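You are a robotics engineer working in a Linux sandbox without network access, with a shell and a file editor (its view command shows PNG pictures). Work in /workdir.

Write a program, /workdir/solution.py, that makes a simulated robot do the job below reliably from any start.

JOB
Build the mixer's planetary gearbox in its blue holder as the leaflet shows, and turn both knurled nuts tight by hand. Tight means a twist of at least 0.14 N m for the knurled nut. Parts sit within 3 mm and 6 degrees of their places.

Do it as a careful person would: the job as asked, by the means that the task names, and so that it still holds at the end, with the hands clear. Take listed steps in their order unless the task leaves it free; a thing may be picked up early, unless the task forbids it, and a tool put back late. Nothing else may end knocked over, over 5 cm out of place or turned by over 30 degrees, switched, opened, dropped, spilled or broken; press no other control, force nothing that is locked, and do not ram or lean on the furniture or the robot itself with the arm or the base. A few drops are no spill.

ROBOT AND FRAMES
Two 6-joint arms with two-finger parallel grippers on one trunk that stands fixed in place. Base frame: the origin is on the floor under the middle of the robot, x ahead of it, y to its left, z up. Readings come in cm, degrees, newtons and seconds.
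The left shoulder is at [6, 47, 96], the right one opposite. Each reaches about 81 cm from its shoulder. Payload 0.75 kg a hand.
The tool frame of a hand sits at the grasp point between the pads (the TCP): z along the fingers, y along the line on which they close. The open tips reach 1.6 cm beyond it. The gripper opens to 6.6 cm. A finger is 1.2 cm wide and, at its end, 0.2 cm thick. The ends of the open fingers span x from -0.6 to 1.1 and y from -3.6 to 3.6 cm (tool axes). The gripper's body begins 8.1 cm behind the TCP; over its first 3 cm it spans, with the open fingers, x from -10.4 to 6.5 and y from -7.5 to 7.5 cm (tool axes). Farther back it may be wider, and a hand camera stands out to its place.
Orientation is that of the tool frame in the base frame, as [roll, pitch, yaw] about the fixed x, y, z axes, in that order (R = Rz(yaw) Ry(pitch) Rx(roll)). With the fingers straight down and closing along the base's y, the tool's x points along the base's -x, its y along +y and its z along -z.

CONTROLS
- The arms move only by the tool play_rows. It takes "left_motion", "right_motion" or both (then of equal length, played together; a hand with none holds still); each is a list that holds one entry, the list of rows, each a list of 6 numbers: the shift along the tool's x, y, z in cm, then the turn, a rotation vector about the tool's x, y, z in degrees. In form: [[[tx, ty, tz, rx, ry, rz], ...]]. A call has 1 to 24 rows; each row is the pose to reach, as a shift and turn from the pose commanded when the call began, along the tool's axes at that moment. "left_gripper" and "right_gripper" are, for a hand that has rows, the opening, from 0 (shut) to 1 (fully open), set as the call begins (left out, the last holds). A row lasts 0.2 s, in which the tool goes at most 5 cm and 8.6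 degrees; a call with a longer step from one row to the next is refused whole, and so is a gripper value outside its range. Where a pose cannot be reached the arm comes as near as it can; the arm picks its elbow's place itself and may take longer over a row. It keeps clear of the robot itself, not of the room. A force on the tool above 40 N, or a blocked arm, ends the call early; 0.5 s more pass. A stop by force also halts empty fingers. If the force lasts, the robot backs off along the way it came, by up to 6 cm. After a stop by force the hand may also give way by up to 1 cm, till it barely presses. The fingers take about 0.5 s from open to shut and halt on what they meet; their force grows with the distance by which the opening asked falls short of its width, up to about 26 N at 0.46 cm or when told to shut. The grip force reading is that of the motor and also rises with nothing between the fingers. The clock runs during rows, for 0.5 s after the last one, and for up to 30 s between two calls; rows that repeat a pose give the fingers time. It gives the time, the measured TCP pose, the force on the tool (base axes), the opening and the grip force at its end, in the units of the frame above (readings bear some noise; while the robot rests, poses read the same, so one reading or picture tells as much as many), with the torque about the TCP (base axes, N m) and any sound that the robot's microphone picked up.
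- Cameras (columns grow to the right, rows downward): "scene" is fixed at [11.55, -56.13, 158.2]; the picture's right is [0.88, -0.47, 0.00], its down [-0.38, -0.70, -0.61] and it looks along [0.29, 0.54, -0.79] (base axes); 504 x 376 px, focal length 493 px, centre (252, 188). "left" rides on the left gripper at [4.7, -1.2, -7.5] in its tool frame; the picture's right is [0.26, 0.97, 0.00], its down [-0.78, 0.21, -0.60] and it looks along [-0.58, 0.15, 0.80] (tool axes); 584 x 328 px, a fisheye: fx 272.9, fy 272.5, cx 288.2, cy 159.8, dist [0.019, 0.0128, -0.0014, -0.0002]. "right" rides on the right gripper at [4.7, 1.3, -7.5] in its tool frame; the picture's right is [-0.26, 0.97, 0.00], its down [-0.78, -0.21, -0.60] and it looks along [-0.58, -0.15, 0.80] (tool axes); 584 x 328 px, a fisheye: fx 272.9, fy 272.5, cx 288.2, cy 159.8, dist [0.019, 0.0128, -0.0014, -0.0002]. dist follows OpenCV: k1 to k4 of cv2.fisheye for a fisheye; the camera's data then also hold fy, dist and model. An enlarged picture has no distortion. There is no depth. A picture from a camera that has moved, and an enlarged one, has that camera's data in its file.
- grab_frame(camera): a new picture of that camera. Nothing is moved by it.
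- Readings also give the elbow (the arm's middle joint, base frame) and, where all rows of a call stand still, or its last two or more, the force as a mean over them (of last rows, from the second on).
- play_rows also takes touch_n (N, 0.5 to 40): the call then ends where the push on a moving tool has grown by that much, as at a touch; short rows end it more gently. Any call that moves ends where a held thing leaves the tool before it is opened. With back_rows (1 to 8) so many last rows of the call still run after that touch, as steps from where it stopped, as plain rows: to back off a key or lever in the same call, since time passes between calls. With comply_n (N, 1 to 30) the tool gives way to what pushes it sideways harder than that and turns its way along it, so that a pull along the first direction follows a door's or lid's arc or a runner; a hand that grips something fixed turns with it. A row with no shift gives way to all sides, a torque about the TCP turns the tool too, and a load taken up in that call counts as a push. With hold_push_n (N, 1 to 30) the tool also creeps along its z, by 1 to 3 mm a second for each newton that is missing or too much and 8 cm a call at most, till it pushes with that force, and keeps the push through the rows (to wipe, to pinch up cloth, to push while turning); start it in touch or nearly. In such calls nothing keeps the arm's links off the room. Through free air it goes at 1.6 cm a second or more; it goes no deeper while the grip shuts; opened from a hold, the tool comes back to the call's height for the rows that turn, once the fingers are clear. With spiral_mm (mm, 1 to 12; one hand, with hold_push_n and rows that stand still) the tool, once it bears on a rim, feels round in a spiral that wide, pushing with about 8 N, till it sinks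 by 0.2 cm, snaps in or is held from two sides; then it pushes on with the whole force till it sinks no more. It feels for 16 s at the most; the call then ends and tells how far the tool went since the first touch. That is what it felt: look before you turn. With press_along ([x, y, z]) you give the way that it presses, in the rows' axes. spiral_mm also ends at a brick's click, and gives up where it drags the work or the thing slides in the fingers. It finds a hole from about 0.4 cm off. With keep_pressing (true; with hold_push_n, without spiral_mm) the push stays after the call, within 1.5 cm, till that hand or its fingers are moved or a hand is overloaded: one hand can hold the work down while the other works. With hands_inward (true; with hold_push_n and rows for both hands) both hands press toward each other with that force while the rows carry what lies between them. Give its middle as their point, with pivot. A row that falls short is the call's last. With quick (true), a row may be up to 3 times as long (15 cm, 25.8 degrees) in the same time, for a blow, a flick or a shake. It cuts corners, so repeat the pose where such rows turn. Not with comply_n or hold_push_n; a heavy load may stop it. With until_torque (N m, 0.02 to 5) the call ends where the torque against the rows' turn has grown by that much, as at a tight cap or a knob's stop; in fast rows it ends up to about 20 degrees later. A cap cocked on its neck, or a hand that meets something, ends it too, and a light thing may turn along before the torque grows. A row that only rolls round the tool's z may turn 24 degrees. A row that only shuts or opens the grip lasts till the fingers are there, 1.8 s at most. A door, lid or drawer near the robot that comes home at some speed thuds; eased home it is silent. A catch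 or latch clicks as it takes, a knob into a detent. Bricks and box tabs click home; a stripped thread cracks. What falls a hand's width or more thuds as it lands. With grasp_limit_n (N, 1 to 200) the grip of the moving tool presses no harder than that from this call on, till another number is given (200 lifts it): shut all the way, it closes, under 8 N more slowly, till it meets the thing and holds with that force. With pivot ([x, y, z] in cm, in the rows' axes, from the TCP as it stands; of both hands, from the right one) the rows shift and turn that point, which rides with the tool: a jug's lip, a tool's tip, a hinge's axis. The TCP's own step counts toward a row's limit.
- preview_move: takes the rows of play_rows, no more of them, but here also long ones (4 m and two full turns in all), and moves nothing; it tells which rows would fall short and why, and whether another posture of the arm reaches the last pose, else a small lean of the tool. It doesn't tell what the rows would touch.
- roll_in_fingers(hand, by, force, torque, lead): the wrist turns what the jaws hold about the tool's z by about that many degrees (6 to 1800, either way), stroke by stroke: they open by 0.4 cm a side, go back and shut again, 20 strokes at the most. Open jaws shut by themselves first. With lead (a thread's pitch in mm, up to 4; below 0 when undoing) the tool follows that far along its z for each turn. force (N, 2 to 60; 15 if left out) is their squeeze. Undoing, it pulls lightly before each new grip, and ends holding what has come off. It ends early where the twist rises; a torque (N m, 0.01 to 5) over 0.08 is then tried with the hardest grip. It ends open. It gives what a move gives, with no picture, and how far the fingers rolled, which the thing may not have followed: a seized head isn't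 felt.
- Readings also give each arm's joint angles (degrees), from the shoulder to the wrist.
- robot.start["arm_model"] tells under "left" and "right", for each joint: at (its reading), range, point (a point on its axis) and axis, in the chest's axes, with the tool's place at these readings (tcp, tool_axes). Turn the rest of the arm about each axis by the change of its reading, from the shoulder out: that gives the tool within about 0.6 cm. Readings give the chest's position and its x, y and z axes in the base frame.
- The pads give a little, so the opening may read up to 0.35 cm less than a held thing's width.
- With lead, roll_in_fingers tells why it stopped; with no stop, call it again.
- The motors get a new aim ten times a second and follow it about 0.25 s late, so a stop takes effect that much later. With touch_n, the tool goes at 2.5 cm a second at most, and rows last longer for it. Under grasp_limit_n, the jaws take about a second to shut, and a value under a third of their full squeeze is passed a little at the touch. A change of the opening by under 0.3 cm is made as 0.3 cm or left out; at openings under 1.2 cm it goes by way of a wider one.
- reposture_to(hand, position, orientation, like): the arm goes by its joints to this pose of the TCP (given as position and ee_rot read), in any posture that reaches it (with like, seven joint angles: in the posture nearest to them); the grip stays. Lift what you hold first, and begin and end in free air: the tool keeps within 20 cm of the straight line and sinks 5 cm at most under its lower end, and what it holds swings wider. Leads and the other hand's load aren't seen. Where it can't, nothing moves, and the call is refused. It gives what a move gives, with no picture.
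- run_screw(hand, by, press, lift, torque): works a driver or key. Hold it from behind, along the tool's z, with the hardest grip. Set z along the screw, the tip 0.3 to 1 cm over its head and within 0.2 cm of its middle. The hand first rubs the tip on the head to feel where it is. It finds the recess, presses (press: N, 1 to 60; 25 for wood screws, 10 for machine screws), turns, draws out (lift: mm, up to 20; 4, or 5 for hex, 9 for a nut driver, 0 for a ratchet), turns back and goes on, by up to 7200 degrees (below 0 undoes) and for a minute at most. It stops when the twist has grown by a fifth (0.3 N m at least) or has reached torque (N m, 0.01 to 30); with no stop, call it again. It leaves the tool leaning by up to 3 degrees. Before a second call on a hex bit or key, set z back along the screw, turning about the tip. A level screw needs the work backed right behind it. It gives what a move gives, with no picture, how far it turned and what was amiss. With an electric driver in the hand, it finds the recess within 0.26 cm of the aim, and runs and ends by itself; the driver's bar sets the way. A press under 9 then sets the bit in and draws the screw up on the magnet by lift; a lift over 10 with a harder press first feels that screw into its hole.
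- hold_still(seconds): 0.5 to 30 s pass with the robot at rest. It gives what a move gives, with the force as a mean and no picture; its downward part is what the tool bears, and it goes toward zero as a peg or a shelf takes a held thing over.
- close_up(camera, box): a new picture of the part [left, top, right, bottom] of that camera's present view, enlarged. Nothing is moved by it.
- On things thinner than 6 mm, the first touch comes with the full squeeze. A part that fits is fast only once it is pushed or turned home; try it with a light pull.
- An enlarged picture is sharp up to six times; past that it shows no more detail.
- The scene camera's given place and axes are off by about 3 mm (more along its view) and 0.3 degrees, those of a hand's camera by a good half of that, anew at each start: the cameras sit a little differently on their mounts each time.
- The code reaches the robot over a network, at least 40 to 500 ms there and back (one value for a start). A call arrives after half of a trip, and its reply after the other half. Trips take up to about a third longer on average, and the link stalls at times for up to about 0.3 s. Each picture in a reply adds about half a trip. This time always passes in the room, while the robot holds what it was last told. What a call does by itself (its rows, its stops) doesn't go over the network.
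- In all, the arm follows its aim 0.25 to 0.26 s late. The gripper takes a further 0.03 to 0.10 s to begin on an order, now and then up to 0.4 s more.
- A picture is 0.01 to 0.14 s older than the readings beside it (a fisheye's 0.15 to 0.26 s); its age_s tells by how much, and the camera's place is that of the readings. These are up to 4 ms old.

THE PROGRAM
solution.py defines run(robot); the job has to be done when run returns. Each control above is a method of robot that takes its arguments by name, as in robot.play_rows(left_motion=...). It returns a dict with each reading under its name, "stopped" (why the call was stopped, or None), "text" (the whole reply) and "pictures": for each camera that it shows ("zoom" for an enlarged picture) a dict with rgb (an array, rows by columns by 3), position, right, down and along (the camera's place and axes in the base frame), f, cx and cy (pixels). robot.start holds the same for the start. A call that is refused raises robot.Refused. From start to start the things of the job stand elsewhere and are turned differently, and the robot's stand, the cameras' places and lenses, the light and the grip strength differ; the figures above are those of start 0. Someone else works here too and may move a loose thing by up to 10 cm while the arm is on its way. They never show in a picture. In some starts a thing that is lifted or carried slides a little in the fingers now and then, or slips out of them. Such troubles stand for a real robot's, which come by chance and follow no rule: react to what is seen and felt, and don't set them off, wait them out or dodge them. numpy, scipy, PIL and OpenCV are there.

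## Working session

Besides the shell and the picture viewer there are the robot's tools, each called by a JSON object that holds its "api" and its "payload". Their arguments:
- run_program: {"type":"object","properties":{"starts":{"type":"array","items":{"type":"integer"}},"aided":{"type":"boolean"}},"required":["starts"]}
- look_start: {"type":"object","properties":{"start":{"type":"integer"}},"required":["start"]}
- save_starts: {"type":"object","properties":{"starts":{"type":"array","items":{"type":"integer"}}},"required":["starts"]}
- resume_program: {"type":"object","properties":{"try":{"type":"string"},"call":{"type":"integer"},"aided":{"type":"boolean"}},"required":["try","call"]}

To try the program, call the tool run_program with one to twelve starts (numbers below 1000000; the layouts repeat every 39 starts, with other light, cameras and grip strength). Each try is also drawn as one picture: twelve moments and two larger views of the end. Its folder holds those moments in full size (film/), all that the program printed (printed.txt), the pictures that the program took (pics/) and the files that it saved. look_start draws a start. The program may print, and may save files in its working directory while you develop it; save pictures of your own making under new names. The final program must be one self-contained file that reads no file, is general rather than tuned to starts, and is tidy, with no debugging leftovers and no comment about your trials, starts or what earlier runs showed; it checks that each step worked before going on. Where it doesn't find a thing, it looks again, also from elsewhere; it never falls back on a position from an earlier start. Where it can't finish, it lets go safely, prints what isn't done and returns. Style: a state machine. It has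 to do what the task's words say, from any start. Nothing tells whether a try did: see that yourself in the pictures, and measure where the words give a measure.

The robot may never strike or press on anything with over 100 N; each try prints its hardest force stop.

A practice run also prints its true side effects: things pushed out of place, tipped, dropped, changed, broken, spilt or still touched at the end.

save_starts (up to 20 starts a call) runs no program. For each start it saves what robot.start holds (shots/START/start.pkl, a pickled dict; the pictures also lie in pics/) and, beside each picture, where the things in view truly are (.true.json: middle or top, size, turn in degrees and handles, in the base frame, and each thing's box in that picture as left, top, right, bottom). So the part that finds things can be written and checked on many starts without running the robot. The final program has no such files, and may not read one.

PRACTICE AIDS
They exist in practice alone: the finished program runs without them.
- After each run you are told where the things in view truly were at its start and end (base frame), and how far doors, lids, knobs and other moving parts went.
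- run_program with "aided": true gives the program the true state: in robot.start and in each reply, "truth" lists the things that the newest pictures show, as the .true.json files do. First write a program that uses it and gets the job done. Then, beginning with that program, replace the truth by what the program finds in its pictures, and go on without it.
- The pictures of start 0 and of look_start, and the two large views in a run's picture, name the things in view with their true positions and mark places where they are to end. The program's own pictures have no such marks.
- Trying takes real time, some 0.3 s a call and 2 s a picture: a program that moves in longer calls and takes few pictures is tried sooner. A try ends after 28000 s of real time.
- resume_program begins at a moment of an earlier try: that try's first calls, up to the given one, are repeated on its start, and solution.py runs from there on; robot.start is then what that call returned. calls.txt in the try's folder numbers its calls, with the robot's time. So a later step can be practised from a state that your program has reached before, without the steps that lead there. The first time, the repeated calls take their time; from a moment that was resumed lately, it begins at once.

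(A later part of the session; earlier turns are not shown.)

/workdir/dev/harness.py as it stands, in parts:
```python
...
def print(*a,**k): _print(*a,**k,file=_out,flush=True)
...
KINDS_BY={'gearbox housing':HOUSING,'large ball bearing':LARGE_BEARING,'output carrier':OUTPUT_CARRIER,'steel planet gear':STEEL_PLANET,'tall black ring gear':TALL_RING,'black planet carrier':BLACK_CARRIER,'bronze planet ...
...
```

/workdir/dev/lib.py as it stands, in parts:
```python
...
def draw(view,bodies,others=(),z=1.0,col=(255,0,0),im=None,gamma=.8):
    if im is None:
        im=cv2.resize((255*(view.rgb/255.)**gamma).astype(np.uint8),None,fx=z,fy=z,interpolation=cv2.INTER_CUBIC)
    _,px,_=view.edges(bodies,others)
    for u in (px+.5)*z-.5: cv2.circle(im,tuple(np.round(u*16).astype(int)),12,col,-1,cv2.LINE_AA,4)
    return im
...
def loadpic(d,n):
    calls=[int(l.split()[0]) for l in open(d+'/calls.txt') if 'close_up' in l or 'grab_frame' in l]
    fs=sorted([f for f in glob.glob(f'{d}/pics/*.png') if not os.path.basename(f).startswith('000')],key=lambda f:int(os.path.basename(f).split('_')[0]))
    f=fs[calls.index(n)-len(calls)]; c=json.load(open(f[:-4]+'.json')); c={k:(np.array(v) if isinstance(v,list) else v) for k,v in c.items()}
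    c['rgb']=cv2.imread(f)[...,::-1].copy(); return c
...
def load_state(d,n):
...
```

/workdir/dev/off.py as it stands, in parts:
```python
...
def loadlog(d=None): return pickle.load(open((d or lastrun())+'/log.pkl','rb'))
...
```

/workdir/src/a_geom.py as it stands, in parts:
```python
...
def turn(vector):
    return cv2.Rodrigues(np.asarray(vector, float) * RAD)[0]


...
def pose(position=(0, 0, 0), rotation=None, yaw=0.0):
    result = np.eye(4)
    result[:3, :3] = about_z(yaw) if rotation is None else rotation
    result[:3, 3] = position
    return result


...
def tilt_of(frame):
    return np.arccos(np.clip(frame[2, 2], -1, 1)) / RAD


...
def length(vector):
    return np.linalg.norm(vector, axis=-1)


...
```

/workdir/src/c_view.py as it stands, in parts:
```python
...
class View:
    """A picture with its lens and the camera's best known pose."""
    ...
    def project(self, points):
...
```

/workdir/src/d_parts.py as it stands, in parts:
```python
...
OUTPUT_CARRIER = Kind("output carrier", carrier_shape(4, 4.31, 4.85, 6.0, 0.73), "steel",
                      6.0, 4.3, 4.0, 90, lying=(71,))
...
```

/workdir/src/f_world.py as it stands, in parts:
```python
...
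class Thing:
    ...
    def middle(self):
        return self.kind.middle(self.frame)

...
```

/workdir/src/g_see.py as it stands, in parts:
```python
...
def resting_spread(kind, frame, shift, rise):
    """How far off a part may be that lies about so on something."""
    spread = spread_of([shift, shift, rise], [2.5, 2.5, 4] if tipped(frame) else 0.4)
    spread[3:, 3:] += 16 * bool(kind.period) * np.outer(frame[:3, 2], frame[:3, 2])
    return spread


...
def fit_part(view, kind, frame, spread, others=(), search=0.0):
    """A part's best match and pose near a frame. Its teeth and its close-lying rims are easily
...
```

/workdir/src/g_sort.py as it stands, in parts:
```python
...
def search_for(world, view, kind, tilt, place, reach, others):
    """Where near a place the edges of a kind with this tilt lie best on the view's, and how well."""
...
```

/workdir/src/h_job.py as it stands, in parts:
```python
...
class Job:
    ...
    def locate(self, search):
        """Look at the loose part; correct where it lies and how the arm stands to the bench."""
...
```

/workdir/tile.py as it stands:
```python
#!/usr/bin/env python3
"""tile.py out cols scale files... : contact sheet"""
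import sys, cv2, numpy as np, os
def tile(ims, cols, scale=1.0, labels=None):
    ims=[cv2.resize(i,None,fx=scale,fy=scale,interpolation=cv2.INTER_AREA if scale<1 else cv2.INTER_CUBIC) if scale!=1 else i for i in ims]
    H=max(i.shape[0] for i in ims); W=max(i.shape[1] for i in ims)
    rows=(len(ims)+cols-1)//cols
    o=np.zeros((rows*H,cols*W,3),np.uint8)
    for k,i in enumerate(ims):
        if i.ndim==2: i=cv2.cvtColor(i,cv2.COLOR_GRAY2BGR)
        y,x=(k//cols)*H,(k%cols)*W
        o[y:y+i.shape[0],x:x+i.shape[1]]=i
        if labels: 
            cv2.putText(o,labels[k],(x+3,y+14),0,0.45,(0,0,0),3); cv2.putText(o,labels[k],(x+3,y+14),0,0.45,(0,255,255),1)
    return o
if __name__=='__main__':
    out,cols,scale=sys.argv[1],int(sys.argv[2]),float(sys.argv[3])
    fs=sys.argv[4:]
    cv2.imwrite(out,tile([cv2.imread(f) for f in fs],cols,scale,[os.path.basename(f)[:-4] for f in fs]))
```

```bash
cd /workdir; cat > /tmp/ev.sh <<'E'
#!/bin/sh
# events of a run
grep -v "  ident\|: gearbox\|: turned\|: grip 0\.[5-9][0-9] \[[^S]*$\|: locate.* 0\.[5-9]\|: placed 0\.[5-9]\|: seen\|: down\|: stroke \|: block\|: opening\| truth \[\|: T \|TRUTH.*[0-9] $" $1/notes.txt | cut -c1-${2:-200}
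E
chmod +x /tmp/ev.sh; for s in 0 2; do echo "=== $s"; /tmp/ev.sh runs/040_start$s | uniq -f1 | head -50; done
```

```text
=== 0
23: fingers 0.91 [-0.1  -0.24  0.  ] 7
23: [ 0.42  0.33  0.02 -4.76  0.74 -0.16] [55.64 -3.37 74.  ] 0.22
44: fingers 0.93 [-0.11 -0.02 -0.12] 14
44: [ 0.49  0.91 -1.25 -1.12  1.55  2.46] [54.96 -4.11 73.99] -0.07
86: STOCK [('black planet carrier', [59.3, -25.3, 76.0], 0)] 19 []
86: == housing right -25 50 230 0.88  [44.21  5.45 77.75] 0.00
121: grip 0.58 [-0.04 -0.03  0.    0.06  0.39  0.19] SLID 0.72 [-0.08 -0.09  0.   -1.85  1.74 -0.22]
126: == large bearing left -40 120 110 4.68  [60.96  3.54 74.45] 0.00
140: !! play_rows ['stopped in row 7 (left hand): the held thing left the tool; the commanded pose is now the measured one']
pick: stopped in row 7 (left hand): the held thing left the tool; the commanded pose is now the measured one
144: lacking ['large bearing']
150: == large bearing left 45 320 290 6.96  [62.52  4.11 74.45] 0.00
186: == output carrier right -25 0 240 0.61  [ 48.9  -38.17  77.  ] 0.00
190: locate output carrier 0.06 [-0.8   1.1  -0.58 -0.14  0.1  -0.28]
pick: the output carrier is not where it was
193: lacking ['output carrier']
The output carrier is not to be found.
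Not done: output carrier, steel planet, steel planet, steel planet, steel planet, tall black ring gear, black planet carrier, bronze planet, bronze planet, bronze planet, short bronze ring gear, motor
=== 2
23: fingers 0.94 [ 0.04  0.01 -0.28] 7
23: [ 0.32  0.06 -0.12 -0.82  1.53  3.32] [44.54  0.53 74.  ] -0.17
43: fingers 0.92 [-0.18 -0.04 -0.18] 14
43: [ 1.36  0.23 -0.27 -1.03 -2.32 -1.41] [45.17  1.07 74.  ] 0.51
90: lacking ['output carrier', 'black planet carrier']
166: lacking ['output carrier']
176: STOCK [('black planet carrier', [51.0, -20.2, 76.0], 0)] 19 []
176: == housing left -10 110 110 0.26  [33.25  3.6  77.75] 0.00
231: == large bearing left -10 0 110 0.26  [29.13 11.67 74.45] 0.00
272: == output carrier right -15 40 250 0.34  [ 40.93 -38.76  77.  ] 0.00
275: locate output carrier 0.04 [-0.7  -2.16 -0.08  0.   -0.04 -2.13]
pick: the output carrier is not where it was
277: !! play_rows ['heard: thud']
278: lacking ['output carrier']
The output carrier is not to be found.
Not done: output carrier, steel planet, steel planet, steel planet, steel planet, tall black ring gear, black planet carrier, bronze planet, bronze planet, bronze planet, short bronze ring gear, motor
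```

View /workdir/runs/040_start0/film.png

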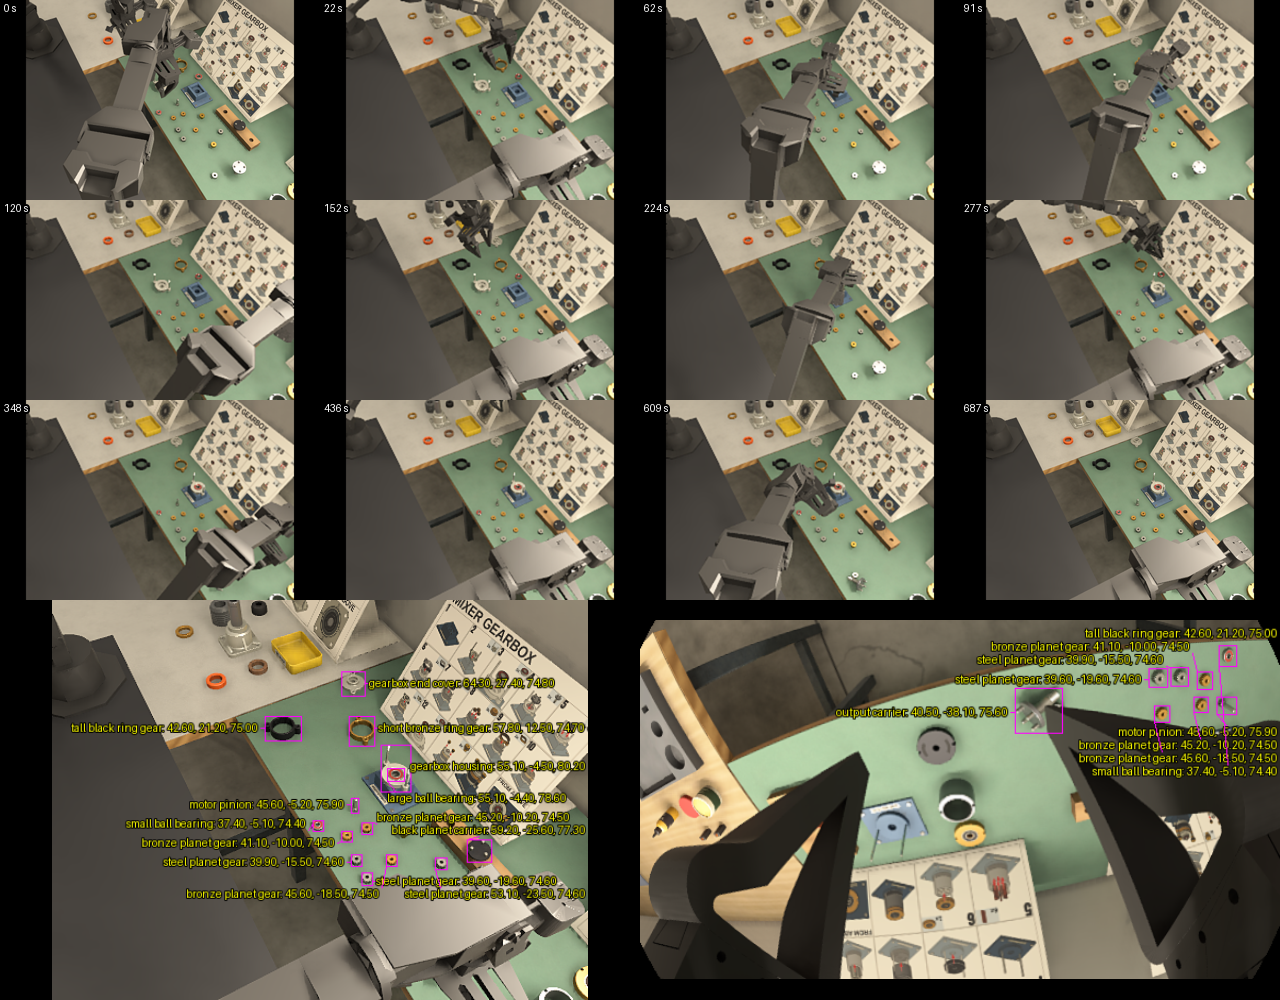

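```bash
cd /workdir; cat > /tmp/tr.py <<'E'
exec(open('/workdir/dev/lib.py').read())
d,name,lo,hi=sys.argv[1],sys.argv[2],int(sys.argv[3]),int(sys.argv[4])
last=None
for l in loadlog(d):
    if 'name' not in l or not lo<=l['n']<=hi: continue
    r=l['r']; s=str([(x['centre'],x['tilt'],x['yaw']) for x in r.get('truth') or [] if name in x['name']])
    a='left' if 'left_motion' in l['args'] else 'right'
    if s!=last or len(sys.argv)>5: print(l['n'],l['name'],r.get('time_s'),s,a,r.get(a+'_position'),r.get(a+'_ee_rot'),r.get(a+'_opening'),r.get(a+'_wrist_force'))
    last=s
E
python3 /tmp/tr.py runs/040_start0 output 183 196 1;  python3 /tmp/tr.py runs/040_start2 output 268 282 1; python3 /tmp/tr.py runs/040_start0 output 0 400 | grep -v '\[\] ' | head -20; grep -A14 "^193: lacking" runs/040_start0/notes.txt | cut -c1-200
```

```text
183 play_rows 332.7 [([48.5, -38.4, 77.0], 0, 148.0)] left [55.67, -3.29, 82.49] [-174.9, 47.3, 116.3] 4.77 [5.8, -4.6, -4.5]
184 play_rows 335.0 [([48.5, -38.4, 77.0], 0, 148.0)] left [55.68, -3.25, 86.94] [-174.6, 47.6, 116.6] 4.77 [7.9, -6.7, -3.8]
185 play_rows 336.1 [([48.5, -38.4, 77.0], 0, 148.0)] left [55.7, -3.22, 86.97] [-174.9, 47.6, 116.3] 6.57 [1.0, 0.1, -4.4]
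186 close_up None [([48.5, -38.4, 77.0], 0, 148.0)] right None None None None
187 play_rows 342.6 [([48.5, -38.4, 77.0], 0, 148.0)] left [31.19, 45.21, 104.49] [-173.3, 3.7, 179.7] 6.57 [4.5, -0.5, 1.6]
188 play_rows 343.6 [([48.5, -38.4, 77.0], 0, 148.0)] left [29.82, 45.9, 104.4] [-174.0, 2.8, -178.9] 6.57 [3.9, 0.1, 1.8]
189 play_rows 347.7 [([40.5, -38.1, 75.6], 71, -149.0)] right [49.44, -37.81, 83.79] [176.7, -24.0, -177.4] 6.6 [-8.5, -1.8, 0.5]
190 close_up None [([40.5, -38.1, 75.6], 71, -149.0)] right None None None None
191 play_rows 348.9 [([40.5, -38.1, 75.6], 71, -149.0)] right [49.45, -37.8, 83.8] [176.7, -24.0, -177.4] 6.6 [-8.4, -1.2, 1.0]
192 play_rows 351.2 [([40.5, -38.1, 75.6], 71, -149.0)] right [49.34, -37.48, 84.86] [176.1, -24.2, -177.1] 6.6 [0.9, -0.6, -3.9]
193 play_rows 353.1 [([40.5, -38.1, 75.6], 71, -149.0)] right [49.37, -37.75, 86.87] [176.3, -24.0, -177.1] 6.6 [0.0, 0.5, -3.7]
194 play_rows 358.6 [([40.5, -38.1, 75.6], 71, -149.0)] right [49.89, -40.14, 94.7] [176.6, -17.9, 39.0] 6.6 [7.7, 0.8, 0.3]
195 play_rows 360.0 [([40.5, -38.1, 75.6], 71, -149.0)] right [49.62, -40.52, 95.55] [179.9, -22.1, 23.5] 6.6 [7.1, 0.7, 0.7]
196 grab_frame None [([40.5, -38.1, 75.6], 71, -149.0)] right None None None None
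268 play_rows 547.5 [([40.3, -39.1, 77.0], 0, -105.0)] left [44.76, 0.66, 80.72] [-178.9, -12.0, -74.2] 4.77 [-6.8, 7.5, 1.3]
269 play_rows 549.9 [([40.3, -39.1, 77.0], 0, -105.0)] left [44.67, 0.67, 81.55] [-179.1, -11.5, -74.4] 4.77 [0.8, -0.1, -5.1]
270 play_rows 552.2 [([40.3, -39.1, 77.0], 0, -105.0)] left [44.63, 0.65, 85.64] [-179.3, -11.4, -74.4] 4.77 [1.8, -3.2, -4.2]
271 play_rows 553.4 [([40.3, -39.1, 77.0], 0, -105.0)] left [44.75, 0.61, 86.0] [-179.0, -11.7, -74.2] 6.58 [8.6, -10.0, -0.8]
272 close_up None [([40.3, -39.1, 77.0], 0, -105.0)] right None None None None
273 play_rows 559.9 [([40.3, -39.1, 77.0], 0, -105.0)] left [30.21, 46.53, 104.15] [-178.5, 3.0, 176.6] 6.58 [5.9, -0.4, 2.3]
274 play_rows 563.7 [([33.9, -32.7, 75.7], 75, 77.0)] right [40.52, -39.04, 83.98] [178.6, -17.4, -142.8] 6.59 [-5.6, -0.6, 0.4]
275 close_up None [([32.6, -34.4, 75.6], 71, 179.0)] right None None None None
276 play_rows 565.2 [([19.3, -33.8, 61.7], 101, 101.0)] right [40.54, -39.03, 83.98] [178.6, -17.4, -142.8] 6.59 [-5.0, -1.0, 2.3]
277 play_rows 567.5 [([15.7, 7.5, 6.2], 71, -13.0)] right [40.42, -38.85, 85.13] [178.3, -17.4, -142.5] 6.59 [0.2, -0.3, -4.3]
278 play_rows 569.5 [([15.8, 7.5, 6.2], 72, -13.0)] right [40.58, -39.03, 87.21] [178.3, -17.4, -142.5] 6.59 [1.3, -0.4, -4.1]
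279 play_rows 575.2 [([15.8, 7.5, 6.2], 72, -13.0)] right [41.34, -40.5, 93.05] [174.9, -8.5, 69.5] 6.59 [5.2, 0.4, 0.0]
280 play_rows 577.8 [([15.8, 7.5, 6.2], 72, -13.0)] right [41.41, -41.24, 95.1] [-177.3, -18.5, 19.7] 6.59 [5.3, 0.4, 0.4]
281 grab_frame None [([15.8, 7.5, 6.2], 72, -13.0)] right None None None None
282 close_up None [] right None None None None
1 grab_frame None [([48.5, -38.4, 77.0], 0, 148.0)] right None None None None
189 play_rows 347.7 [([40.5, -38.1, 75.6], 71, -149.0)] right [49.44, -37.81, 83.79] [176.7, -24.0, -177.4] 6.6 [-8.5, -1.8, 0.5]
193: lacking ['output carrier']
197:   ident 6.6 steel planet:1/0.76/0.97 motor pinion:0/0.20/0.00 black planet carrier:0/0.18/0.00
197:   ident 6.6 steel planet:1/0.76/0.97 motor pinion:0/0.20/0.00 black planet carrier:0/0.18/0.00
197:   ident 1.8 steel planet:0/0.20/0.00
198:   ident 2.7 knurled nut:0/0.73/1.04 bronze planet:0/0.36/0.00 steel planet:0/0.36/0.00
198:   ident 2.1 steel planet:0/0.77/0.87 motor pinion:0/0.31/0.00
198:   ident 2.2 bronze planet:0/0.78/0.00 steel planet:0/0.62/0.00 motor pinion:0/0.49/0.00
198: lacking ['output carrier']
201:   ident 6.6 steel planet:0/0.93/1.31 motor pinion:0/0.40/0.00 black planet carrier:0/0.17/0.00
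201:   ident 6.6 steel planet:0/0.93/1.31 motor pinion:0/0.40/0.00 black planet carrier:0/0.17/0.00
202:   ident 2.6 motor pinion:0/0.48/0.00 steel planet:0/0.17/0.00
202:   ident 2.1 steel planet:0/0.93/1.22 motor pinion:0/0.47/0.00
202:   ident 5.9 motor pinion:1/0.30/0.00 steel planet:0/0.22/0.00
202: lacking ['output carrier']
204: block 0.71 304 8.94
```

```bash
cd /workdir; cat > /tmp/x.py <<'E'
exec(open('/workdir/dev/lib.py').read())
for d,n in (('runs/040_start0',189),('runs/040_start2',274)):
    L=loadlog(d); l=[l for l in L if l.get('n')==n and 'name' in l][0]
    prev=[p for p in L if 'name' in p and p['n']<n and 'right_position' in p['r']][-1]['r']
    T=pose(prev['right_position'],Rotation.from_euler('xyz',prev['right_ee_rot'],degrees=True).as_matrix())
    print(prev['right_position'],prev['right_ee_rot'],prev['right_joint angles'],l['r']['right_joint angles'],{k:v for k,v in l['args'].items() if 'motion' not in k})
    for row in l['args']['right_motion'][0]:
        P=T@pose(row[:3],turn(row[3:])); print(P[:3,3],Rotation.from_matrix(P[:3,:3]).as_euler('xyz',degrees=True))
E
python3 /tmp/x.py; grep -n "output" runs/040_start0/notes.txt | head -5; ls runs/040_start2/film runs/040_start2/pics | head -30; cat runs/040_start2/calls.txt | sed -n 270,280p | cut -c1-200
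```

```text
[29.49, -46.79, 103.93] [178.3, 2.9, -177.8] [-1.2, -25.3, 0.0, 118.7, 1.9, 83.8, -3.6] [9.2, 42.9, 0.0, 70.6, 6.0, 90.1, 6.1] {'right_gripper': 1.0}
[ 29.65 -46.57 103.74] [ 177.23    3.19 -177.89]
[ 30.24 -46.45 103.68] [ 177.11    2.57 -177.88]
[ 31.67 -46.14 103.46] [ 176.86    1.08 -177.83]
[ 33.88 -45.6  102.89] [ 176.51   -1.22 -177.75]
[ 36.23 -44.95 101.96] [ 176.22   -3.72 -177.65]
[ 38.43 -44.23 100.75] [ 176.01   -6.13 -177.55]
[ 40.47 -43.47  99.3 ] [ 175.88   -8.46 -177.46]
[ 42.32 -42.68  97.64] [ 175.81  -10.73 -177.38]
[ 43.99 -41.87  95.79] [ 175.81  -12.93 -177.31]
[ 45.45 -41.04  93.79] [ 175.86  -15.07 -177.25]
[ 46.71 -40.21  91.66] [ 175.97  -17.16 -177.21]
[ 47.77 -39.39  89.41] [ 176.13  -19.19 -177.19]
[ 49.44 -38.15  88.31] [ 176.13  -19.03 -177.12]
[ 50.23 -37.41  87.08] [ 176.2   -19.62 -177.09]
[ 49.81 -37.46  85.12] [ 176.51  -22.09 -177.16]
[ 49.53 -37.49  84.02] [ 176.68  -23.49 -177.21]
[ 49.47 -37.5   83.77] [ 176.73  -23.81 -177.22]
[28.9, -47.14, 104.24] [178.3, -1.4, 177.0] [-1.9, -23.7, 0.0, 116.9, 1.8, 88.2, 1.1] [15.8, 23.2, 0.0, 104.2, -5.3, 69.5, -18.7] {'right_gripper': 1.0}
[ 29.06 -47.04 103.48] [178.15  -2.67 177.72]
[ 29.54 -46.92 103.14] [178.32  -3.03 178.72]
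[ 30.66 -46.6  102.27] [ 178.71   -3.91 -178.86]
[ 32.33 -46.01 100.78] [ 179.21   -5.32 -175.06]
[ 34.02 -45.26  98.99] [ 179.63   -6.88 -170.88]
[ 35.53 -44.43  97.07] [ 179.9    -8.43 -166.75]
[ 36.84 -43.55  95.05] [-179.98   -9.96 -162.66]
[ 37.97 -42.62  92.93] [-180.    -11.47 -158.6 ]
[ 38.9  -41.66  90.73] [ 179.84  -12.95 -154.55]
[ 39.72 -40.65  88.63] [ 179.65  -14.02 -150.39]
[ 41.15 -39.16  88.25] [-179.38  -11.63 -145.24]
[ 41.47 -38.55  86.9 ] [-179.6   -12.42 -142.89]
[ 40.97 -38.67  85.  ] [ 179.28  -15.22 -142.58]
[ 40.65 -38.75  83.94] [ 178.64  -16.8  -142.39]
[ 40.57 -38.77  83.7 ] [ 178.49  -17.16 -142.34]
7:49:   ident 5.0 black planet carrier:0/0.87/2.80 output carrier:0/0.24/0.00 steel planet:0/0.23/0.00
17:58:   ident 5.2 output carrier:0/0.82/2.29 motor pinion:0/0.38/0.00 steel planet:0/0.29/0.00
20:60:   ident 3.4 output carrier:0/0.74/0.00 motor pinion:0/0.35/0.00 steel planet:0/0.32/0.00
39:71:   ident 9.8 housing:0/0.78/2.42 motor pinion:1/0.28/0.00 output carrier:0/0.24/0.00
43:73:   ident 9.4 housing:0/0.73/1.83 output carrier:0/0.23/0.00 end cover:0/0.18/0.00
runs/040_start2/film:
00_0s.png
01_37s.png
02_62s.png
03_107s.png
04_164s.png
05_216s.png
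06_308s.png
07_385s.png
08_531s.png
09_738s.png
10_820s.png
11_919s.png

runs/040_start2/pics:
000_left.json
000_left.png
000_right.json
000_right.png
000_scene.json
000_scene.png
001_scene.json
001_scene.png
002_zoom.json
002_zoom.png
007_zoom.json
007_zoom.png
009_zoom.json
009_zoom.png
011_zoom.json
270 552.2 s play_rows
271 553.4 s play_rows
272 553.6 s close_up
273 559.9 s play_rows
274 563.7 s play_rows
275 563.9 s close_up
276 565.2 s play_rows
277 567.5 s play_rows
278 569.5 s play_rows
279 575.2 s play_rows
280 577.8 s play_rows
```

```bash
cd /workdir; cat > /tmp/mv.py <<'E'
exec(open('/workdir/dev/lib.py').read())
for d in sys.argv[1:]:
    try: L=loadlog(d)
    except Exception: continue
    known=[]; out=[]; tcp={}
    for l in L:
        if 'name' not in l: continue
        r=l['r']
        for a in('left','right'):
            if a+'_position' in r: tcp[a]=np.array(r[a+'_position'])
        t=r.get('truth') or []
        for x in t:
            c=np.array(x['centre'])
            if c[2]>77.7 or x['name'] not in KINDS_BY: continue
            if any(k[0]==x['name'] and length(k[1]-c)<1.5 for k in known): continue
            if l['n']>95 and min(length(p-c) for p in tcp.values())>6: out.append('%d %s %s tilt %d'%(l['n'],x['name'],x['centre'],x['tilt']))
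            known.append((x['name'],c))
    print(d,out[:4])
E
python3 /tmp/mv.py runs/02[2-6]_* runs/040_*
```

```text
runs/022_start1 []
runs/022_start2 []
runs/022_start3 []
runs/023_start1 []
runs/023_start16 []
runs/023_start2 ['505 bronze planet gear [43.3, -26.3, 74.5] tilt 0']
runs/023_start7 []
runs/024_start1 []
runs/024_start16 []
runs/024_start2 []
runs/025_start0 []
runs/025_start14 []
runs/025_start15 []
runs/025_start19 []
runs/025_start3 []
runs/025_start5 []
runs/025_start7 []
runs/025_start8 []
runs/026_start0 []
runs/026_start1 ['198 knurled nut [47.6, -14.9, 74.9] tilt 0']
runs/026_start14 []
runs/026_start2 ['179 knurled nut [42.7, -8.1, 74.9] tilt 0', '738 short bronze ring gear [38.8, 14.8, 74.9] tilt 1']
runs/026_start3 []
runs/026_start5 ['863 small ball bearing [33.4, -35.8, 74.4] tilt 0']
runs/026_start7 []
runs/026_start8 []
runs/040_start0 ['140 large ball bearing [62.6, 3.6, 74.4] tilt 0', '189 output carrier [40.5, -38.1, 75.6] tilt 71']
runs/040_start14 []
runs/040_start19 []
runs/040_start2 ['172 knurled nut [42.7, -8.1, 74.9] tilt 0', '274 output carrier [33.9, -32.7, 75.7] tilt 75', '275 output carrier [32.6, -34.4, 75.6] tilt 71', '276 output carrier [19.3, -33.8, 61.7] tilt 101']
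runs/040_start3 ['318 steel planet gear [35.3, -5.1, 74.6] tilt 0', '319 steel planet gear [35.9, -6.7, 74.6] tilt 0']
runs/040_start5 []
runs/040_start7 []
runs/040_start8 ['154 large ball bearing [39.8, -15.4, 74.5] tilt 0', '555 bronze planet gear [41.5, 0.4, 74.5] tilt 0']
```

```bash
cd /workdir; /tmp/ev.sh runs/040_start19 | uniq -f1 | head -50; cat > /tmp/x.py <<'E'
exec(open('/workdir/dev/lib.py').read())
ims=[]
for d,ns in (('runs/040_start0',[196,197,201,202]),('runs/040_start2',[275])):
    for n in ns: ims.append(loadpic(d,n)['rgb'][...,::-1])
from tile import tile
cv2.imwrite('v/a.png',tile(ims,3,0.8))
E
python3 /tmp/x.py; grep -n "output carrier:[3-9]" runs/040_start19/notes.txt | head; sed -n 1,150p src/c_view.py
```

```text
23: fingers 0.95 [ 0.07 -0.14 -0.35] 7
23: [ 0.67  0.29 -0.36 -1.83 -0.7  -1.14] [45.28 -9.5  74.  ] -0.07
44: fingers 0.90 [-0.02 -0.17 -0.21] 14
44: [-0.77 -0.02  0.36  0.73  1.27 -3.36] [44.9  -9.72 74.  ] -0.52
97: lacking ['output carrier']
209: STOCK [('black planet carrier', [49.1, -29.2, 76.0], 0), ('output carrier', [49.1, -8.3, 74.7], 72)] 19 []
209: == housing right -10 90 270 0.26  [34.1  -2.   77.75] 0.00
250: == large bearing right -15 180 250 0.30  [41.9   0.03 74.45] 0.00
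303: == knurled nut right -10 320 20 0.27 ASIDE [ 43.31 -18.13  74.95] 0.00
331: set down 1.23/2 0.93/2 0.80/2 0.64/2 0.52/2 0.37/2 0.18/2 0.03/2 -0.05/3 -0.05/7
337: == bronze planet right -10 130 250 0.41 ASIDE [ 37.01 -15.09  74.45] 0.00
365: set down 1.06/2 0.91/2 0.52/0 0.43/1 0.38/3 0.18/2 0.02/5 0.00/6 0.00/8
371: == bronze planet left -10 170 80 0.26 ASIDE [43.06  1.73 74.45] 0.00
402: set down 1.18/2 0.85/1 0.51/2 0.45/1 0.13/2 0.05/4 0.04/4 0.05/6
408: == bronze planet left -10 150 70 0.26 ASIDE [42.82  1.82 74.45] 0.00
443: set down 1.19/2 1.09/2 0.88/3 0.77/2 0.59/3 0.42/2 0.26/2 0.14/3 0.07/7
449: == bronze planet left -10 150 70 0.26 ASIDE [42.93  1.77 74.45] 0.00
481: set down 0.97/1 0.86/3 0.73/2 0.56/1 0.53/2 0.32/2 0.12/2 0.11/2 0.06/5 0.03/8
487: == bronze planet left -10 80 80 0.26 ASIDE [42.96  1.71 74.45] 0.00
515: set down 1.19/0 1.16/2 0.84/1 0.73/3 0.59/1 0.46/3 0.32/3 0.01/2 0.03/3 0.02/6
521: == bronze planet left -10 100 70 0.26 ASIDE [43.09  1.45 74.45] 0.00
554: set down 1.21/2 1.13/1 0.96/3 0.66/3 0.68/1 0.50/2 0.13/2 0.04/3 0.03/4 0.03/5 0.02/4 0.02/8
560: == bronze planet left -10 90 70 0.26 ASIDE [43.09  1.56 74.45] 0.00
590: set down 1.21/2 1.02/2 0.99/2 0.75/2 0.27/1 0.09/2 0.05/3 0.05/5 0.05/6
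choose: there is no way to bring the output carrier to its place
Not done: output carrier, steel planet, steel planet, steel planet, steel planet, tall black ring gear, black planet carrier, bronze planet, bronze planet, bronze planet, short bronze ring gear, motor
98:102:   ident 6.2 output carrier:72/0.33/0.00 motor pinion:0/0.24/0.00 steel planet:0/0.21/0.00
108:105:   ident 5.8 output carrier:73/0.29/0.00 motor pinion:0/0.21/0.00 output carrier:0/0.17/0.00
120:110:   ident 6.0 output carrier:71/0.48/0.00 output carrier:0/0.29/0.00 motor pinion:0/0.29/0.00
138:117:   ident 5.6 output carrier:72/0.30/0.00 steel planet:0/0.23/0.00 black planet carrier:0/0.15/0.00
155:133:   ident 4.7 output carrier:75/0.27/0.00 output carrier:1/0.23/0.00 motor pinion:0/0.21/0.00
163:135:   ident 7.2 output carrier:68/0.34/0.00
176:145:   ident 6.1 output carrier:71/0.49/0.00 steel planet:0/0.27/0.00 black planet carrier:0/0.16/0.00
184:147:   ident 5.7 output carrier:70/0.47/0.00 steel planet:0/0.25/0.00 motor pinion:0/0.23/0.00
185:147:   ident 5.2 output carrier:70/0.44/0.00 steel planet:0/0.24/0.00 motor pinion:0/0.23/0.00
189:148:   ident 4.8 steel planet:0/0.66/0.00 output carrier:72/0.53/0.00 motor pinion:0/0.21/0.00
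# ----------------------------------------------------------------------------------------------
# Pictures, and fitting shapes to their edges.
# ----------------------------------------------------------------------------------------------


def camera_frame(picture):
    axes = np.stack([picture["right"], picture["down"], picture["along"]], 1)
    return pose(picture["position"], Rotation.from_matrix(axes).as_matrix())


class View:
    """A picture with its lens and the camera's best known pose."""

    def __init__(self, picture, frame=None):
        self.rgb = np.asarray(picture["rgb"])
        self.frame = camera_frame(picture) if frame is None else frame
        self.focal = np.array([picture["f"], picture.get("fy", picture["f"])])
        self.centre = np.array([picture["cx"], picture["cy"]]) - 0.5
        self.fisheye = picture["dist"] if picture.get("model") == "fisheye" else None
        self.size = np.array(self.rgb.shape[1::-1])
        self.blockers = []
        self.grains = {}
        self.smooth = cv2.GaussianBlur(self.rgb.astype(np.float32), (0, 0), 0.8)

    @property
    def eye(self):
        return self.frame[:3, 3]

    def tint(self):
        """How much redder and bluer than the green bench each pixel is, and how much lighter."""
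        red, green, blue = np.moveaxis(np.log(self.smooth + 8), 2, 0)
        tint = np.stack([red - green, blue - green, green], -1)
        greenish = (tint[..., 0] < -0.07) & (np.abs(tint[..., 1] + 0.19) < 0.12) & (green > 4.2)
        return tint - (np.median(tint[greenish], 0) if greenish.any() else (-0.17, -0.19, 5.1))

    def colours(self):
        redder, bluer, lighter = np.moveaxis(self.tint, 2, 0)
        blurred = cv2.GaussianBlur(lighter, (0, 0), 1)
        plain = np.hypot(*np.gradient(blurred)) < 0.04
        return {"green": (np.hypot(redder, bluer) < 0.1) & plain,
                "blue": (bluer > 0.15) & (bluer > redder + 0.1),
                "red": (redder > 0.55) & (bluer > -0.1),
                "bronze": (redder > 0.2) & (bluer < -0.12),
                "black": lighter < -0.5}

    def colours_of(self, shape, frame, others=()):
        """The colours that a body may have, going by its pixels."""
        pixels = self.grid[0][self.covered_by(shape, frame)]
        level = carry(frame, shape.skin.mean(0))[2]
        x, y = pixels[self.sees(self.on_level(pixels, level), others)].T
        if not len(x):
            return []
        lighter = self.tint[y, x, 2]
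        glaring = (lighter > 0.2) & ~self.colours["bronze"][y, x]
        for colour, least in (("red", 0.08 * len(x)), ("bronze", 0.25 * (~glaring).sum() + 3),
                              ("blue", 0.5 * len(x) - 1)):
            if self.colours[colour][y, x].sum() > least:
                return [colour]
        return ["black"] * bool(np.median(lighter) < -0.45) + ["steel"] * bool(np.median(lighter) > -0.8)

    def grid(self):
        """Pixels spread over the picture, and the places on the bench's level that they show."""
        step = 1 if self.fisheye is not None else 2
        pixels = np.stack(np.meshgrid(*(np.arange(0, size, step) for size in self.size)), -1)
        return pixels, self.on_level(pixels, BENCH)

    def covered_by(self, shape, frame, grow=0.0):
        """Which pixels of the grid show this body."""
        pixels, places = self.grid
        outline = self.project(carry(frame, shape.skin))
        margin = 2 + 1.5 * grow * self.scale(frame[:3, 3])
        near = ((pixels > outline.min(0) - margin) & (pixels < outline.max(0) + margin)).all(-1)
        back, beyond = inverse(frame), 2 * places[near] - self.eye
        near[near] = shape.hides(carry(back, beyond), carry(back, self.eye), grow)
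        return near

    def project(self, points):
        local = (np.asarray(points, float) - self.eye) @ self.frame[:3, :3]
        if self.fisheye is None:
            return local[..., :2] / np.maximum(local[..., 2:], 1e-3) * self.focal + self.centre
        out = length(local[..., :2])[..., None] + 1e-9
        angle = np.arctan2(out, local[..., 2:])
        bent = angle * np.polyval([*self.fisheye[::-1], 1], angle ** 2)
        return local[..., :2] / out * bent * self.focal + self.centre

    def rays(self, pixels):
        flat = (np.asarray(pixels, float) - self.centre) / self.focal
        if self.fisheye is not None:
            bent = angle = length(flat)[..., None] + 1e-9
            for _ in range(6):
                angle = bent / np.polyval([*self.fisheye[::-1], 1], angle ** 2)
            flat = flat / bent * np.tan(np.minimum(angle, 1.5))
        return unit(np.concatenate([flat, np.ones_like(flat[..., :1])], -1)) @ self.frame[:3, :3].T

    def on_level(self, pixels, z):
        rays = self.rays(pixels)
        return self.eye + rays * ((z - self.eye[2]) / np.minimum(rays[..., 2:], -1e-3))

    def inside(self, pixels, margin=0):
        return ((pixels >= margin) & (pixels <= self.size - 1 - margin)).all(-1)

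    def scale(self, point):
        """Pixels to the cm at a point."""
        across = unit(np.cross(point - self.eye, self.frame[:3, 1]))
        return length(self.project(point + 0.1 * across) - self.project(point)) * 10

    def box_round(self, point, radius):
        """The square of the picture that shows what lies round a point."""
        half = np.clip(radius * self.scale(point), self.size[0] / 12, self.size[1] / 2)
        middle = np.clip(self.project(point), half, self.size - half)
        return [*(middle - half).tolist(), *(middle + half).tolist()]

    def sample(self, pixels, image=None):
        pixels = np.asarray(pixels, np.float32)
        return cv2.remap(self.smooth if image is None else image, pixels[..., 0], pixels[..., 1],
                         cv2.INTER_LINEAR, borderMode=cv2.BORDER_REPLICATE)

    def sees(self, points, others=()):
        """Which points are in the picture and behind nothing."""
        seen = self.inside(self.project(points), 3)
        for shape, frame, grow in [*others, *self.blockers]:
            back = inverse(frame)
            seen[seen] = ~shape.hides(carry(back, points[seen]), carry(back, self.eye), grow)
        return seen

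    def edges(self, bodies, others=()):
        """Points of the bodies' visible edges, their pixels, and the edges' normals there."""
        points, tangents = [], []
        for shape, frame in bodies:
            local, along = shape.edges(carry(inverse(frame), self.eye))
            points.append(carry(frame, local))
            tangents.append(along @ frame[:3, :3].T)
        points, tangents = np.vstack(points), np.vstack(tangents)
        seen = self.sees(points, [(*body, -0.012) for body in bodies] + list(others))
        seen &= np.abs((unit(points - self.eye) * tangents).sum(1)) < 0.97
        points, tangents = points[seen], tangents[seen]
        pixels = self.project(points)
        along = unit(self.project(points + 0.01 * tangents) - pixels)
        return points, pixels, along[:, ::-1] * (1, -1)

    def steps_across(self, pixels, normals, reach):
        """Where the colour steps along each normal within so many pixels, and how clearly."""
        offsets = np.arange(-reach - 2.0, reach + 2.5)
        sideways = normals[:, ::-1] * (1, -1)
        middle = pixels[:, None] + normals[:, None] * offsets[:, None]
        left, centre, right = (self.sample(middle + k * sideways[:, None]) for k in (-1.5, 0, 1.5))
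        profile = (left + centre + right) / 3
```

View /workdir/v/a.png

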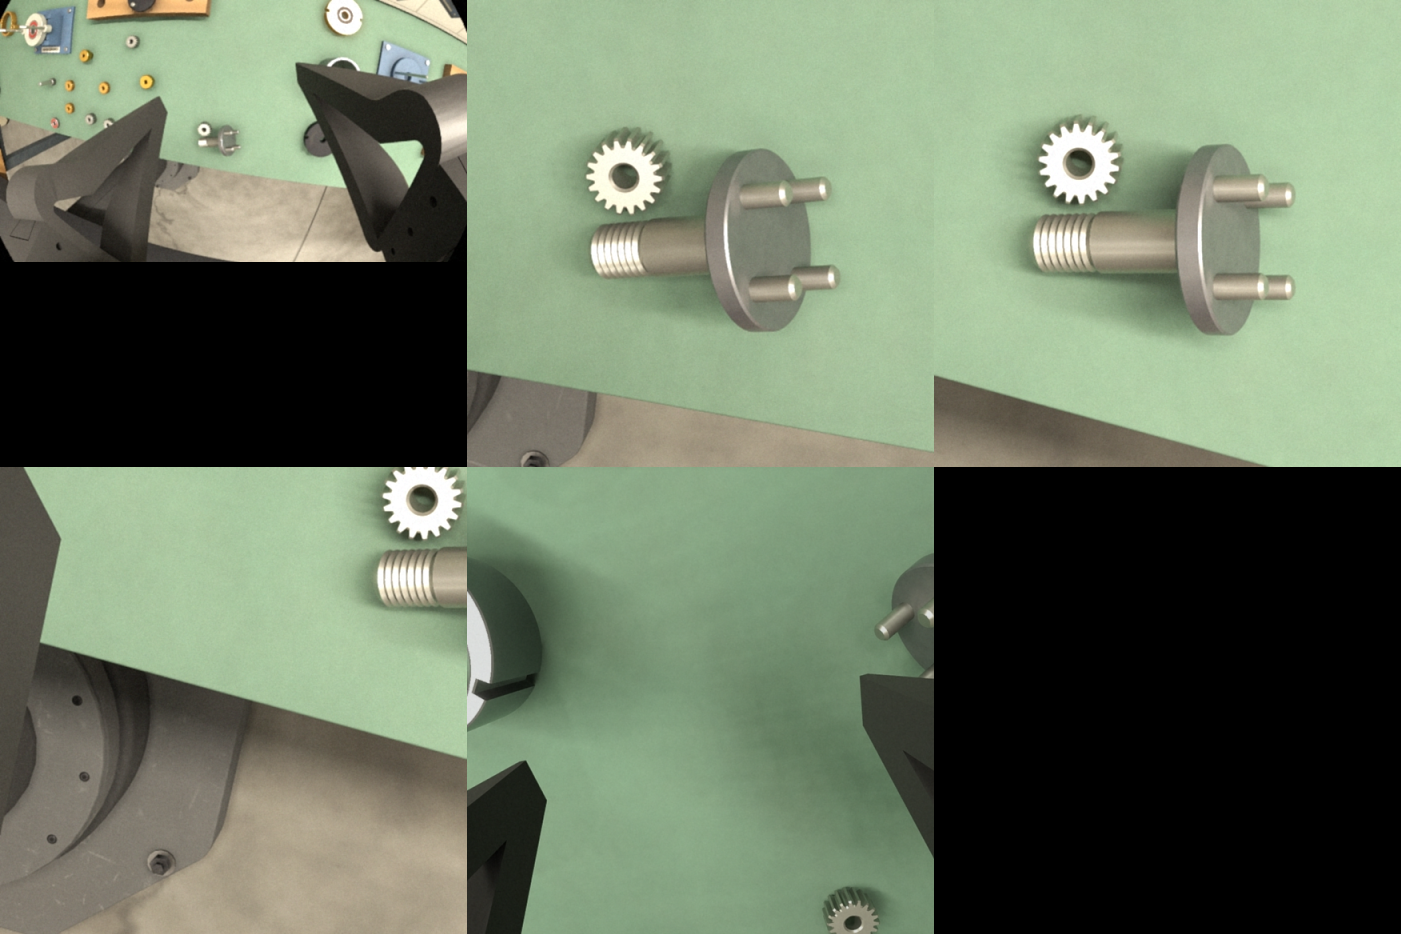

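```bash
cd /workdir; cat src/b_shape.py | sed -n 1,138p; cat > /tmp/x.py <<'E'
exec(open('/workdir/dev/lib.py').read())
from tile import tile
ims=[]; obs=[]
for d,ns in (('runs/040_start0',[197,201]),('runs/040_start19',[102,110,145,147,148])):
    L=loadlog(d); job=load_state(d,int(sorted(glob.glob(d+'/state_*'))[-1][-8:-4]))
    for n in ns:
        fr=[l for l in L if l.get('fit')==n][0]['frame']
        v=View(loadpic(d,n),fr); v.n=n
        x=[x for l in L if l.get('n',0)<=n and 'name' in l for x in l['r'].get('truth') or [] if x['name']=='output carrier'][-1]
        s,f=search_for(job.world,v,OUTPUT_CARRIER,71,np.array(x['centre']),2,[])
        m,f=fit_part(v,OUTPUT_CARRIER,f,resting_spread(OUTPUT_CARRIER,f,.3,.3))
        print(n,s,m,OUTPUT_CARRIER.middle(f),tilt_of(f),x['centre'])
        im=draw(v,[(OUTPUT_CARRIER.shape,f)],z=1.5); c=(v.project(OUTPUT_CARRIER.middle(f))*1.5).astype(int).clip(260,876-260)
        ims.append(im[c[1]-260:c[1]+260,c[0]-260:c[0]+260,::-1]); obs.append([v,f])
cv2.imwrite('v/a.png',tile(ims,3,0.9))
E
python3 /tmp/x.py
```

```text
# ----------------------------------------------------------------------------------------------
# Shapes: edges to look for, and solids that hide them or stand in the way.
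# ----------------------------------------------------------------------------------------------


class Shape:
    def __init__(self, spacing=0.12):
        self.spacing = spacing
        self.points = np.zeros((0, 3))
        self.tangents = np.zeros((0, 3))
        self.barrels = []
        self.tubes = []
        self.hulls = []
        self.corners = []

    def add(self, points, tangents):
        self.points = np.vstack([self.points, points])
        self.tangents = np.vstack([self.tangents, np.broadcast_to(tangents, np.shape(points))])
        return self

    def line(self, start, end):
        start, end = np.array(start, float), np.array(end, float)
        count = max(1, round(length(end - start) / self.spacing))
        along = (np.arange(count)[:, None] + 0.5) / count
        return self.add(start + along * (end - start), unit(end - start))

    def outline(self, corners, z):
        for start, end in zip(corners, np.roll(corners, 1, axis=0)):
            self.line([*start[:2], z], [*end[:2], z])
        return self

    def circle(self, radius, z, at=(0, 0), angles=None):
        if angles is None:
            count = max(12, round(2 * np.pi * radius / self.spacing))
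            angles = (np.arange(count) + 0.5) * 360 / count
        return self.add(heading(angles) * radius + [*at, z], heading(angles + 90))

    def barrel(self, radius, low, high, at=(0, 0)):
        """The two sides of an upright cylinder, wherever it is seen from."""
        count = max(2, round((high - low) / self.spacing))
        heights = low + (np.arange(count) + 0.5) / count * (high - low)
        self.barrels.append((np.array([*at, 0.0]), radius, heights))
        return self

    def tube(self, radius, low, high, bore=0.0, at=(0, 0)):
        self.tubes.append((*at, radius, bore, low, high))
        return self

    def drum(self, radius, low, high, bore=0.0):
        self.tube(radius, low, high, bore).barrel(radius, low, high)
        return self.circle(radius, low).circle(radius, high)

    def pin(self, radius, low, high, at=(0, 0)):
        """An upright rod with a chamfered end."""
        self.tube(radius, low, high - 0.1, at=at).barrel(radius, low, high - 0.1, at)
        return self.circle(radius - 0.09, high, at).circle(radius, high - 0.1, at)

    def teeth(self, count, tip, root, z):
        for angle in np.arange(count) * 360 / count:
            out, side = heading(angle), heading(angle + 90)
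            self.add([out * tip + UP * z], side)
            for way in (-0.065, 0.065):
                self.add([out * (tip + root) / 2 + side * way + UP * z],
                         unit(out * (tip - root) - side * way))
        return self

    def hull(self, corners):
        self.corners.append(np.asarray(corners, float))
        self.hulls.append(np.unique(ConvexHull(corners).equations.round(6), axis=0))
        return self

    def box(self, xs, ys, zs):
        return self.hull(np.array(list(itertools.product(xs, ys, zs)), float))

    def skin(self):
        """Points spread over its solids."""
        points = []
        for x, y, radius, bore, low, high in self.tubes:
            for out in np.arange(radius, bore, -0.5):
                count = int(out * 16) + 4
                rim = heading(np.arange(count) * 360 / count) * out + (x, y, 0)
                levels = np.linspace(high, low, int((high - low) / 0.4) + 2)
                points += [rim + UP * z for z in levels[:None if out == radius else 1]]
        for corners in self.corners:
            for start, end in itertools.combinations(corners, 2):
                points.append(np.linspace(start, end, int(length(end - start) / 0.5) + 2))
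        return np.unique(np.vstack(points).round(3), axis=0)

    def edges(self, eye):
        """Edge points and their directions, for an eye given in the shape's frame."""
        points, tangents = [self.points], [self.tangents]
        for centre, radius, heights in self.barrels:
            towards = eye[:2] - centre[:2]
            if length(towards) > radius + 0.5:
                middle = np.arctan2(towards[1], towards[0]) / RAD
                half = np.arccos(radius / length(towards)) / RAD
                for side in (middle - half, middle + half):
                    points.append(centre + heading(side) * radius + heights[:, None] * UP)
                    tangents.append(np.tile(UP, (len(heights), 1)))
        return np.vstack(points), np.vstack(tangents)

    def hides(self, points, eye, grow):
        """Which points, in the shape's frame, lie behind its solids grown by so much."""
        rays = eye - points
        rays[np.abs(rays) < 1e-9] = 1e-9
        hidden = np.zeros(len(points), bool)
        for x, y, radius, bore, low, high in self.tubes:
            ends = (np.array([[low - grow], [high + grow]]) - points[:, 2]) / rays[:, 2]
            first, last = np.maximum(ends.min(0), 0), np.minimum(ends.max(0), 1)
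            start, slope = points[:, :2] - (x, y), rays[:, :2]
            nearest = np.clip(-(start * slope).sum(1) / (slope ** 2).sum(1), first, last)
            least, at_first, at_last = (
                length(start + slope * t[:, None]) for t in (nearest, first, last))
            hidden |= ((first < last) & (least < radius + grow)
                       & (np.maximum(at_first, at_last) > bore - grow * (bore > 0)))
        for planes in self.hulls:
            rate = rays @ planes[:, :3].T + 1e-12
            cross = (grow - planes[:, 3] - points @ planes[:, :3].T) / rate
            first = np.where(rate < 0, cross, 0).max(1, initial=0)
            last = np.where(rate > 0, cross, 1).min(1, initial=1)
            hidden |= first < last
        return hidden

    def distance(self, points):
        """About how far points, in the shape's frame, are from its solids."""
        nearest = np.full(len(points), 99.0)
        for x, y, radius, bore, low, high in self.tubes:
            out = length(points[:, :2] - (x, y))
            across = np.maximum(out - radius, bore - out) if bore else out - radius
            upright = np.maximum(low - points[:, 2], points[:, 2] - high)
            outside = np.hypot(np.maximum(across, 0), np.maximum(upright, 0))
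            nearest = np.minimum(nearest, outside + np.minimum(np.maximum(across, upright), 0))
        for planes in self.hulls:
            nearest = np.minimum(nearest, (points @ planes[:, :3].T + planes[:, 3]).max(1))
        return nearest


197 0.5957472920417786 0.6566793882556385 [ 40.79 -37.91  75.52] 70.926903431759 [40.5, -38.1, 75.6]
201 0.551122784614563 0.619288054569505 [ 40.86 -37.87  75.65] 71.13659150814797 [40.5, -38.1, 75.6]
102 0.4225326180458069 0.3421596823276296 [52.1  -6.54 75.57] 72.02527376194027 [52.2, -7.7, 75.6]
110 0.4649267792701721 0.45098593597172915 [52.27 -8.51 75.55] 71.97704948285313 [52.2, -7.7, 75.6]
145 0.31756627559661865 0.31464610616411315 [51.98 -7.52 75.12] 73.57577892287516 [52.2, -7.7, 75.6]
147 0.7108581066131592 0.3968574023878604 [51.7  -8.31 75.66] 70.32319458774288 [52.2, -7.7, 75.6]
148 0.0 0.0 [52.29 -7.92 75.  ] 71.0 [52.2, -7.7, 75.6]
```

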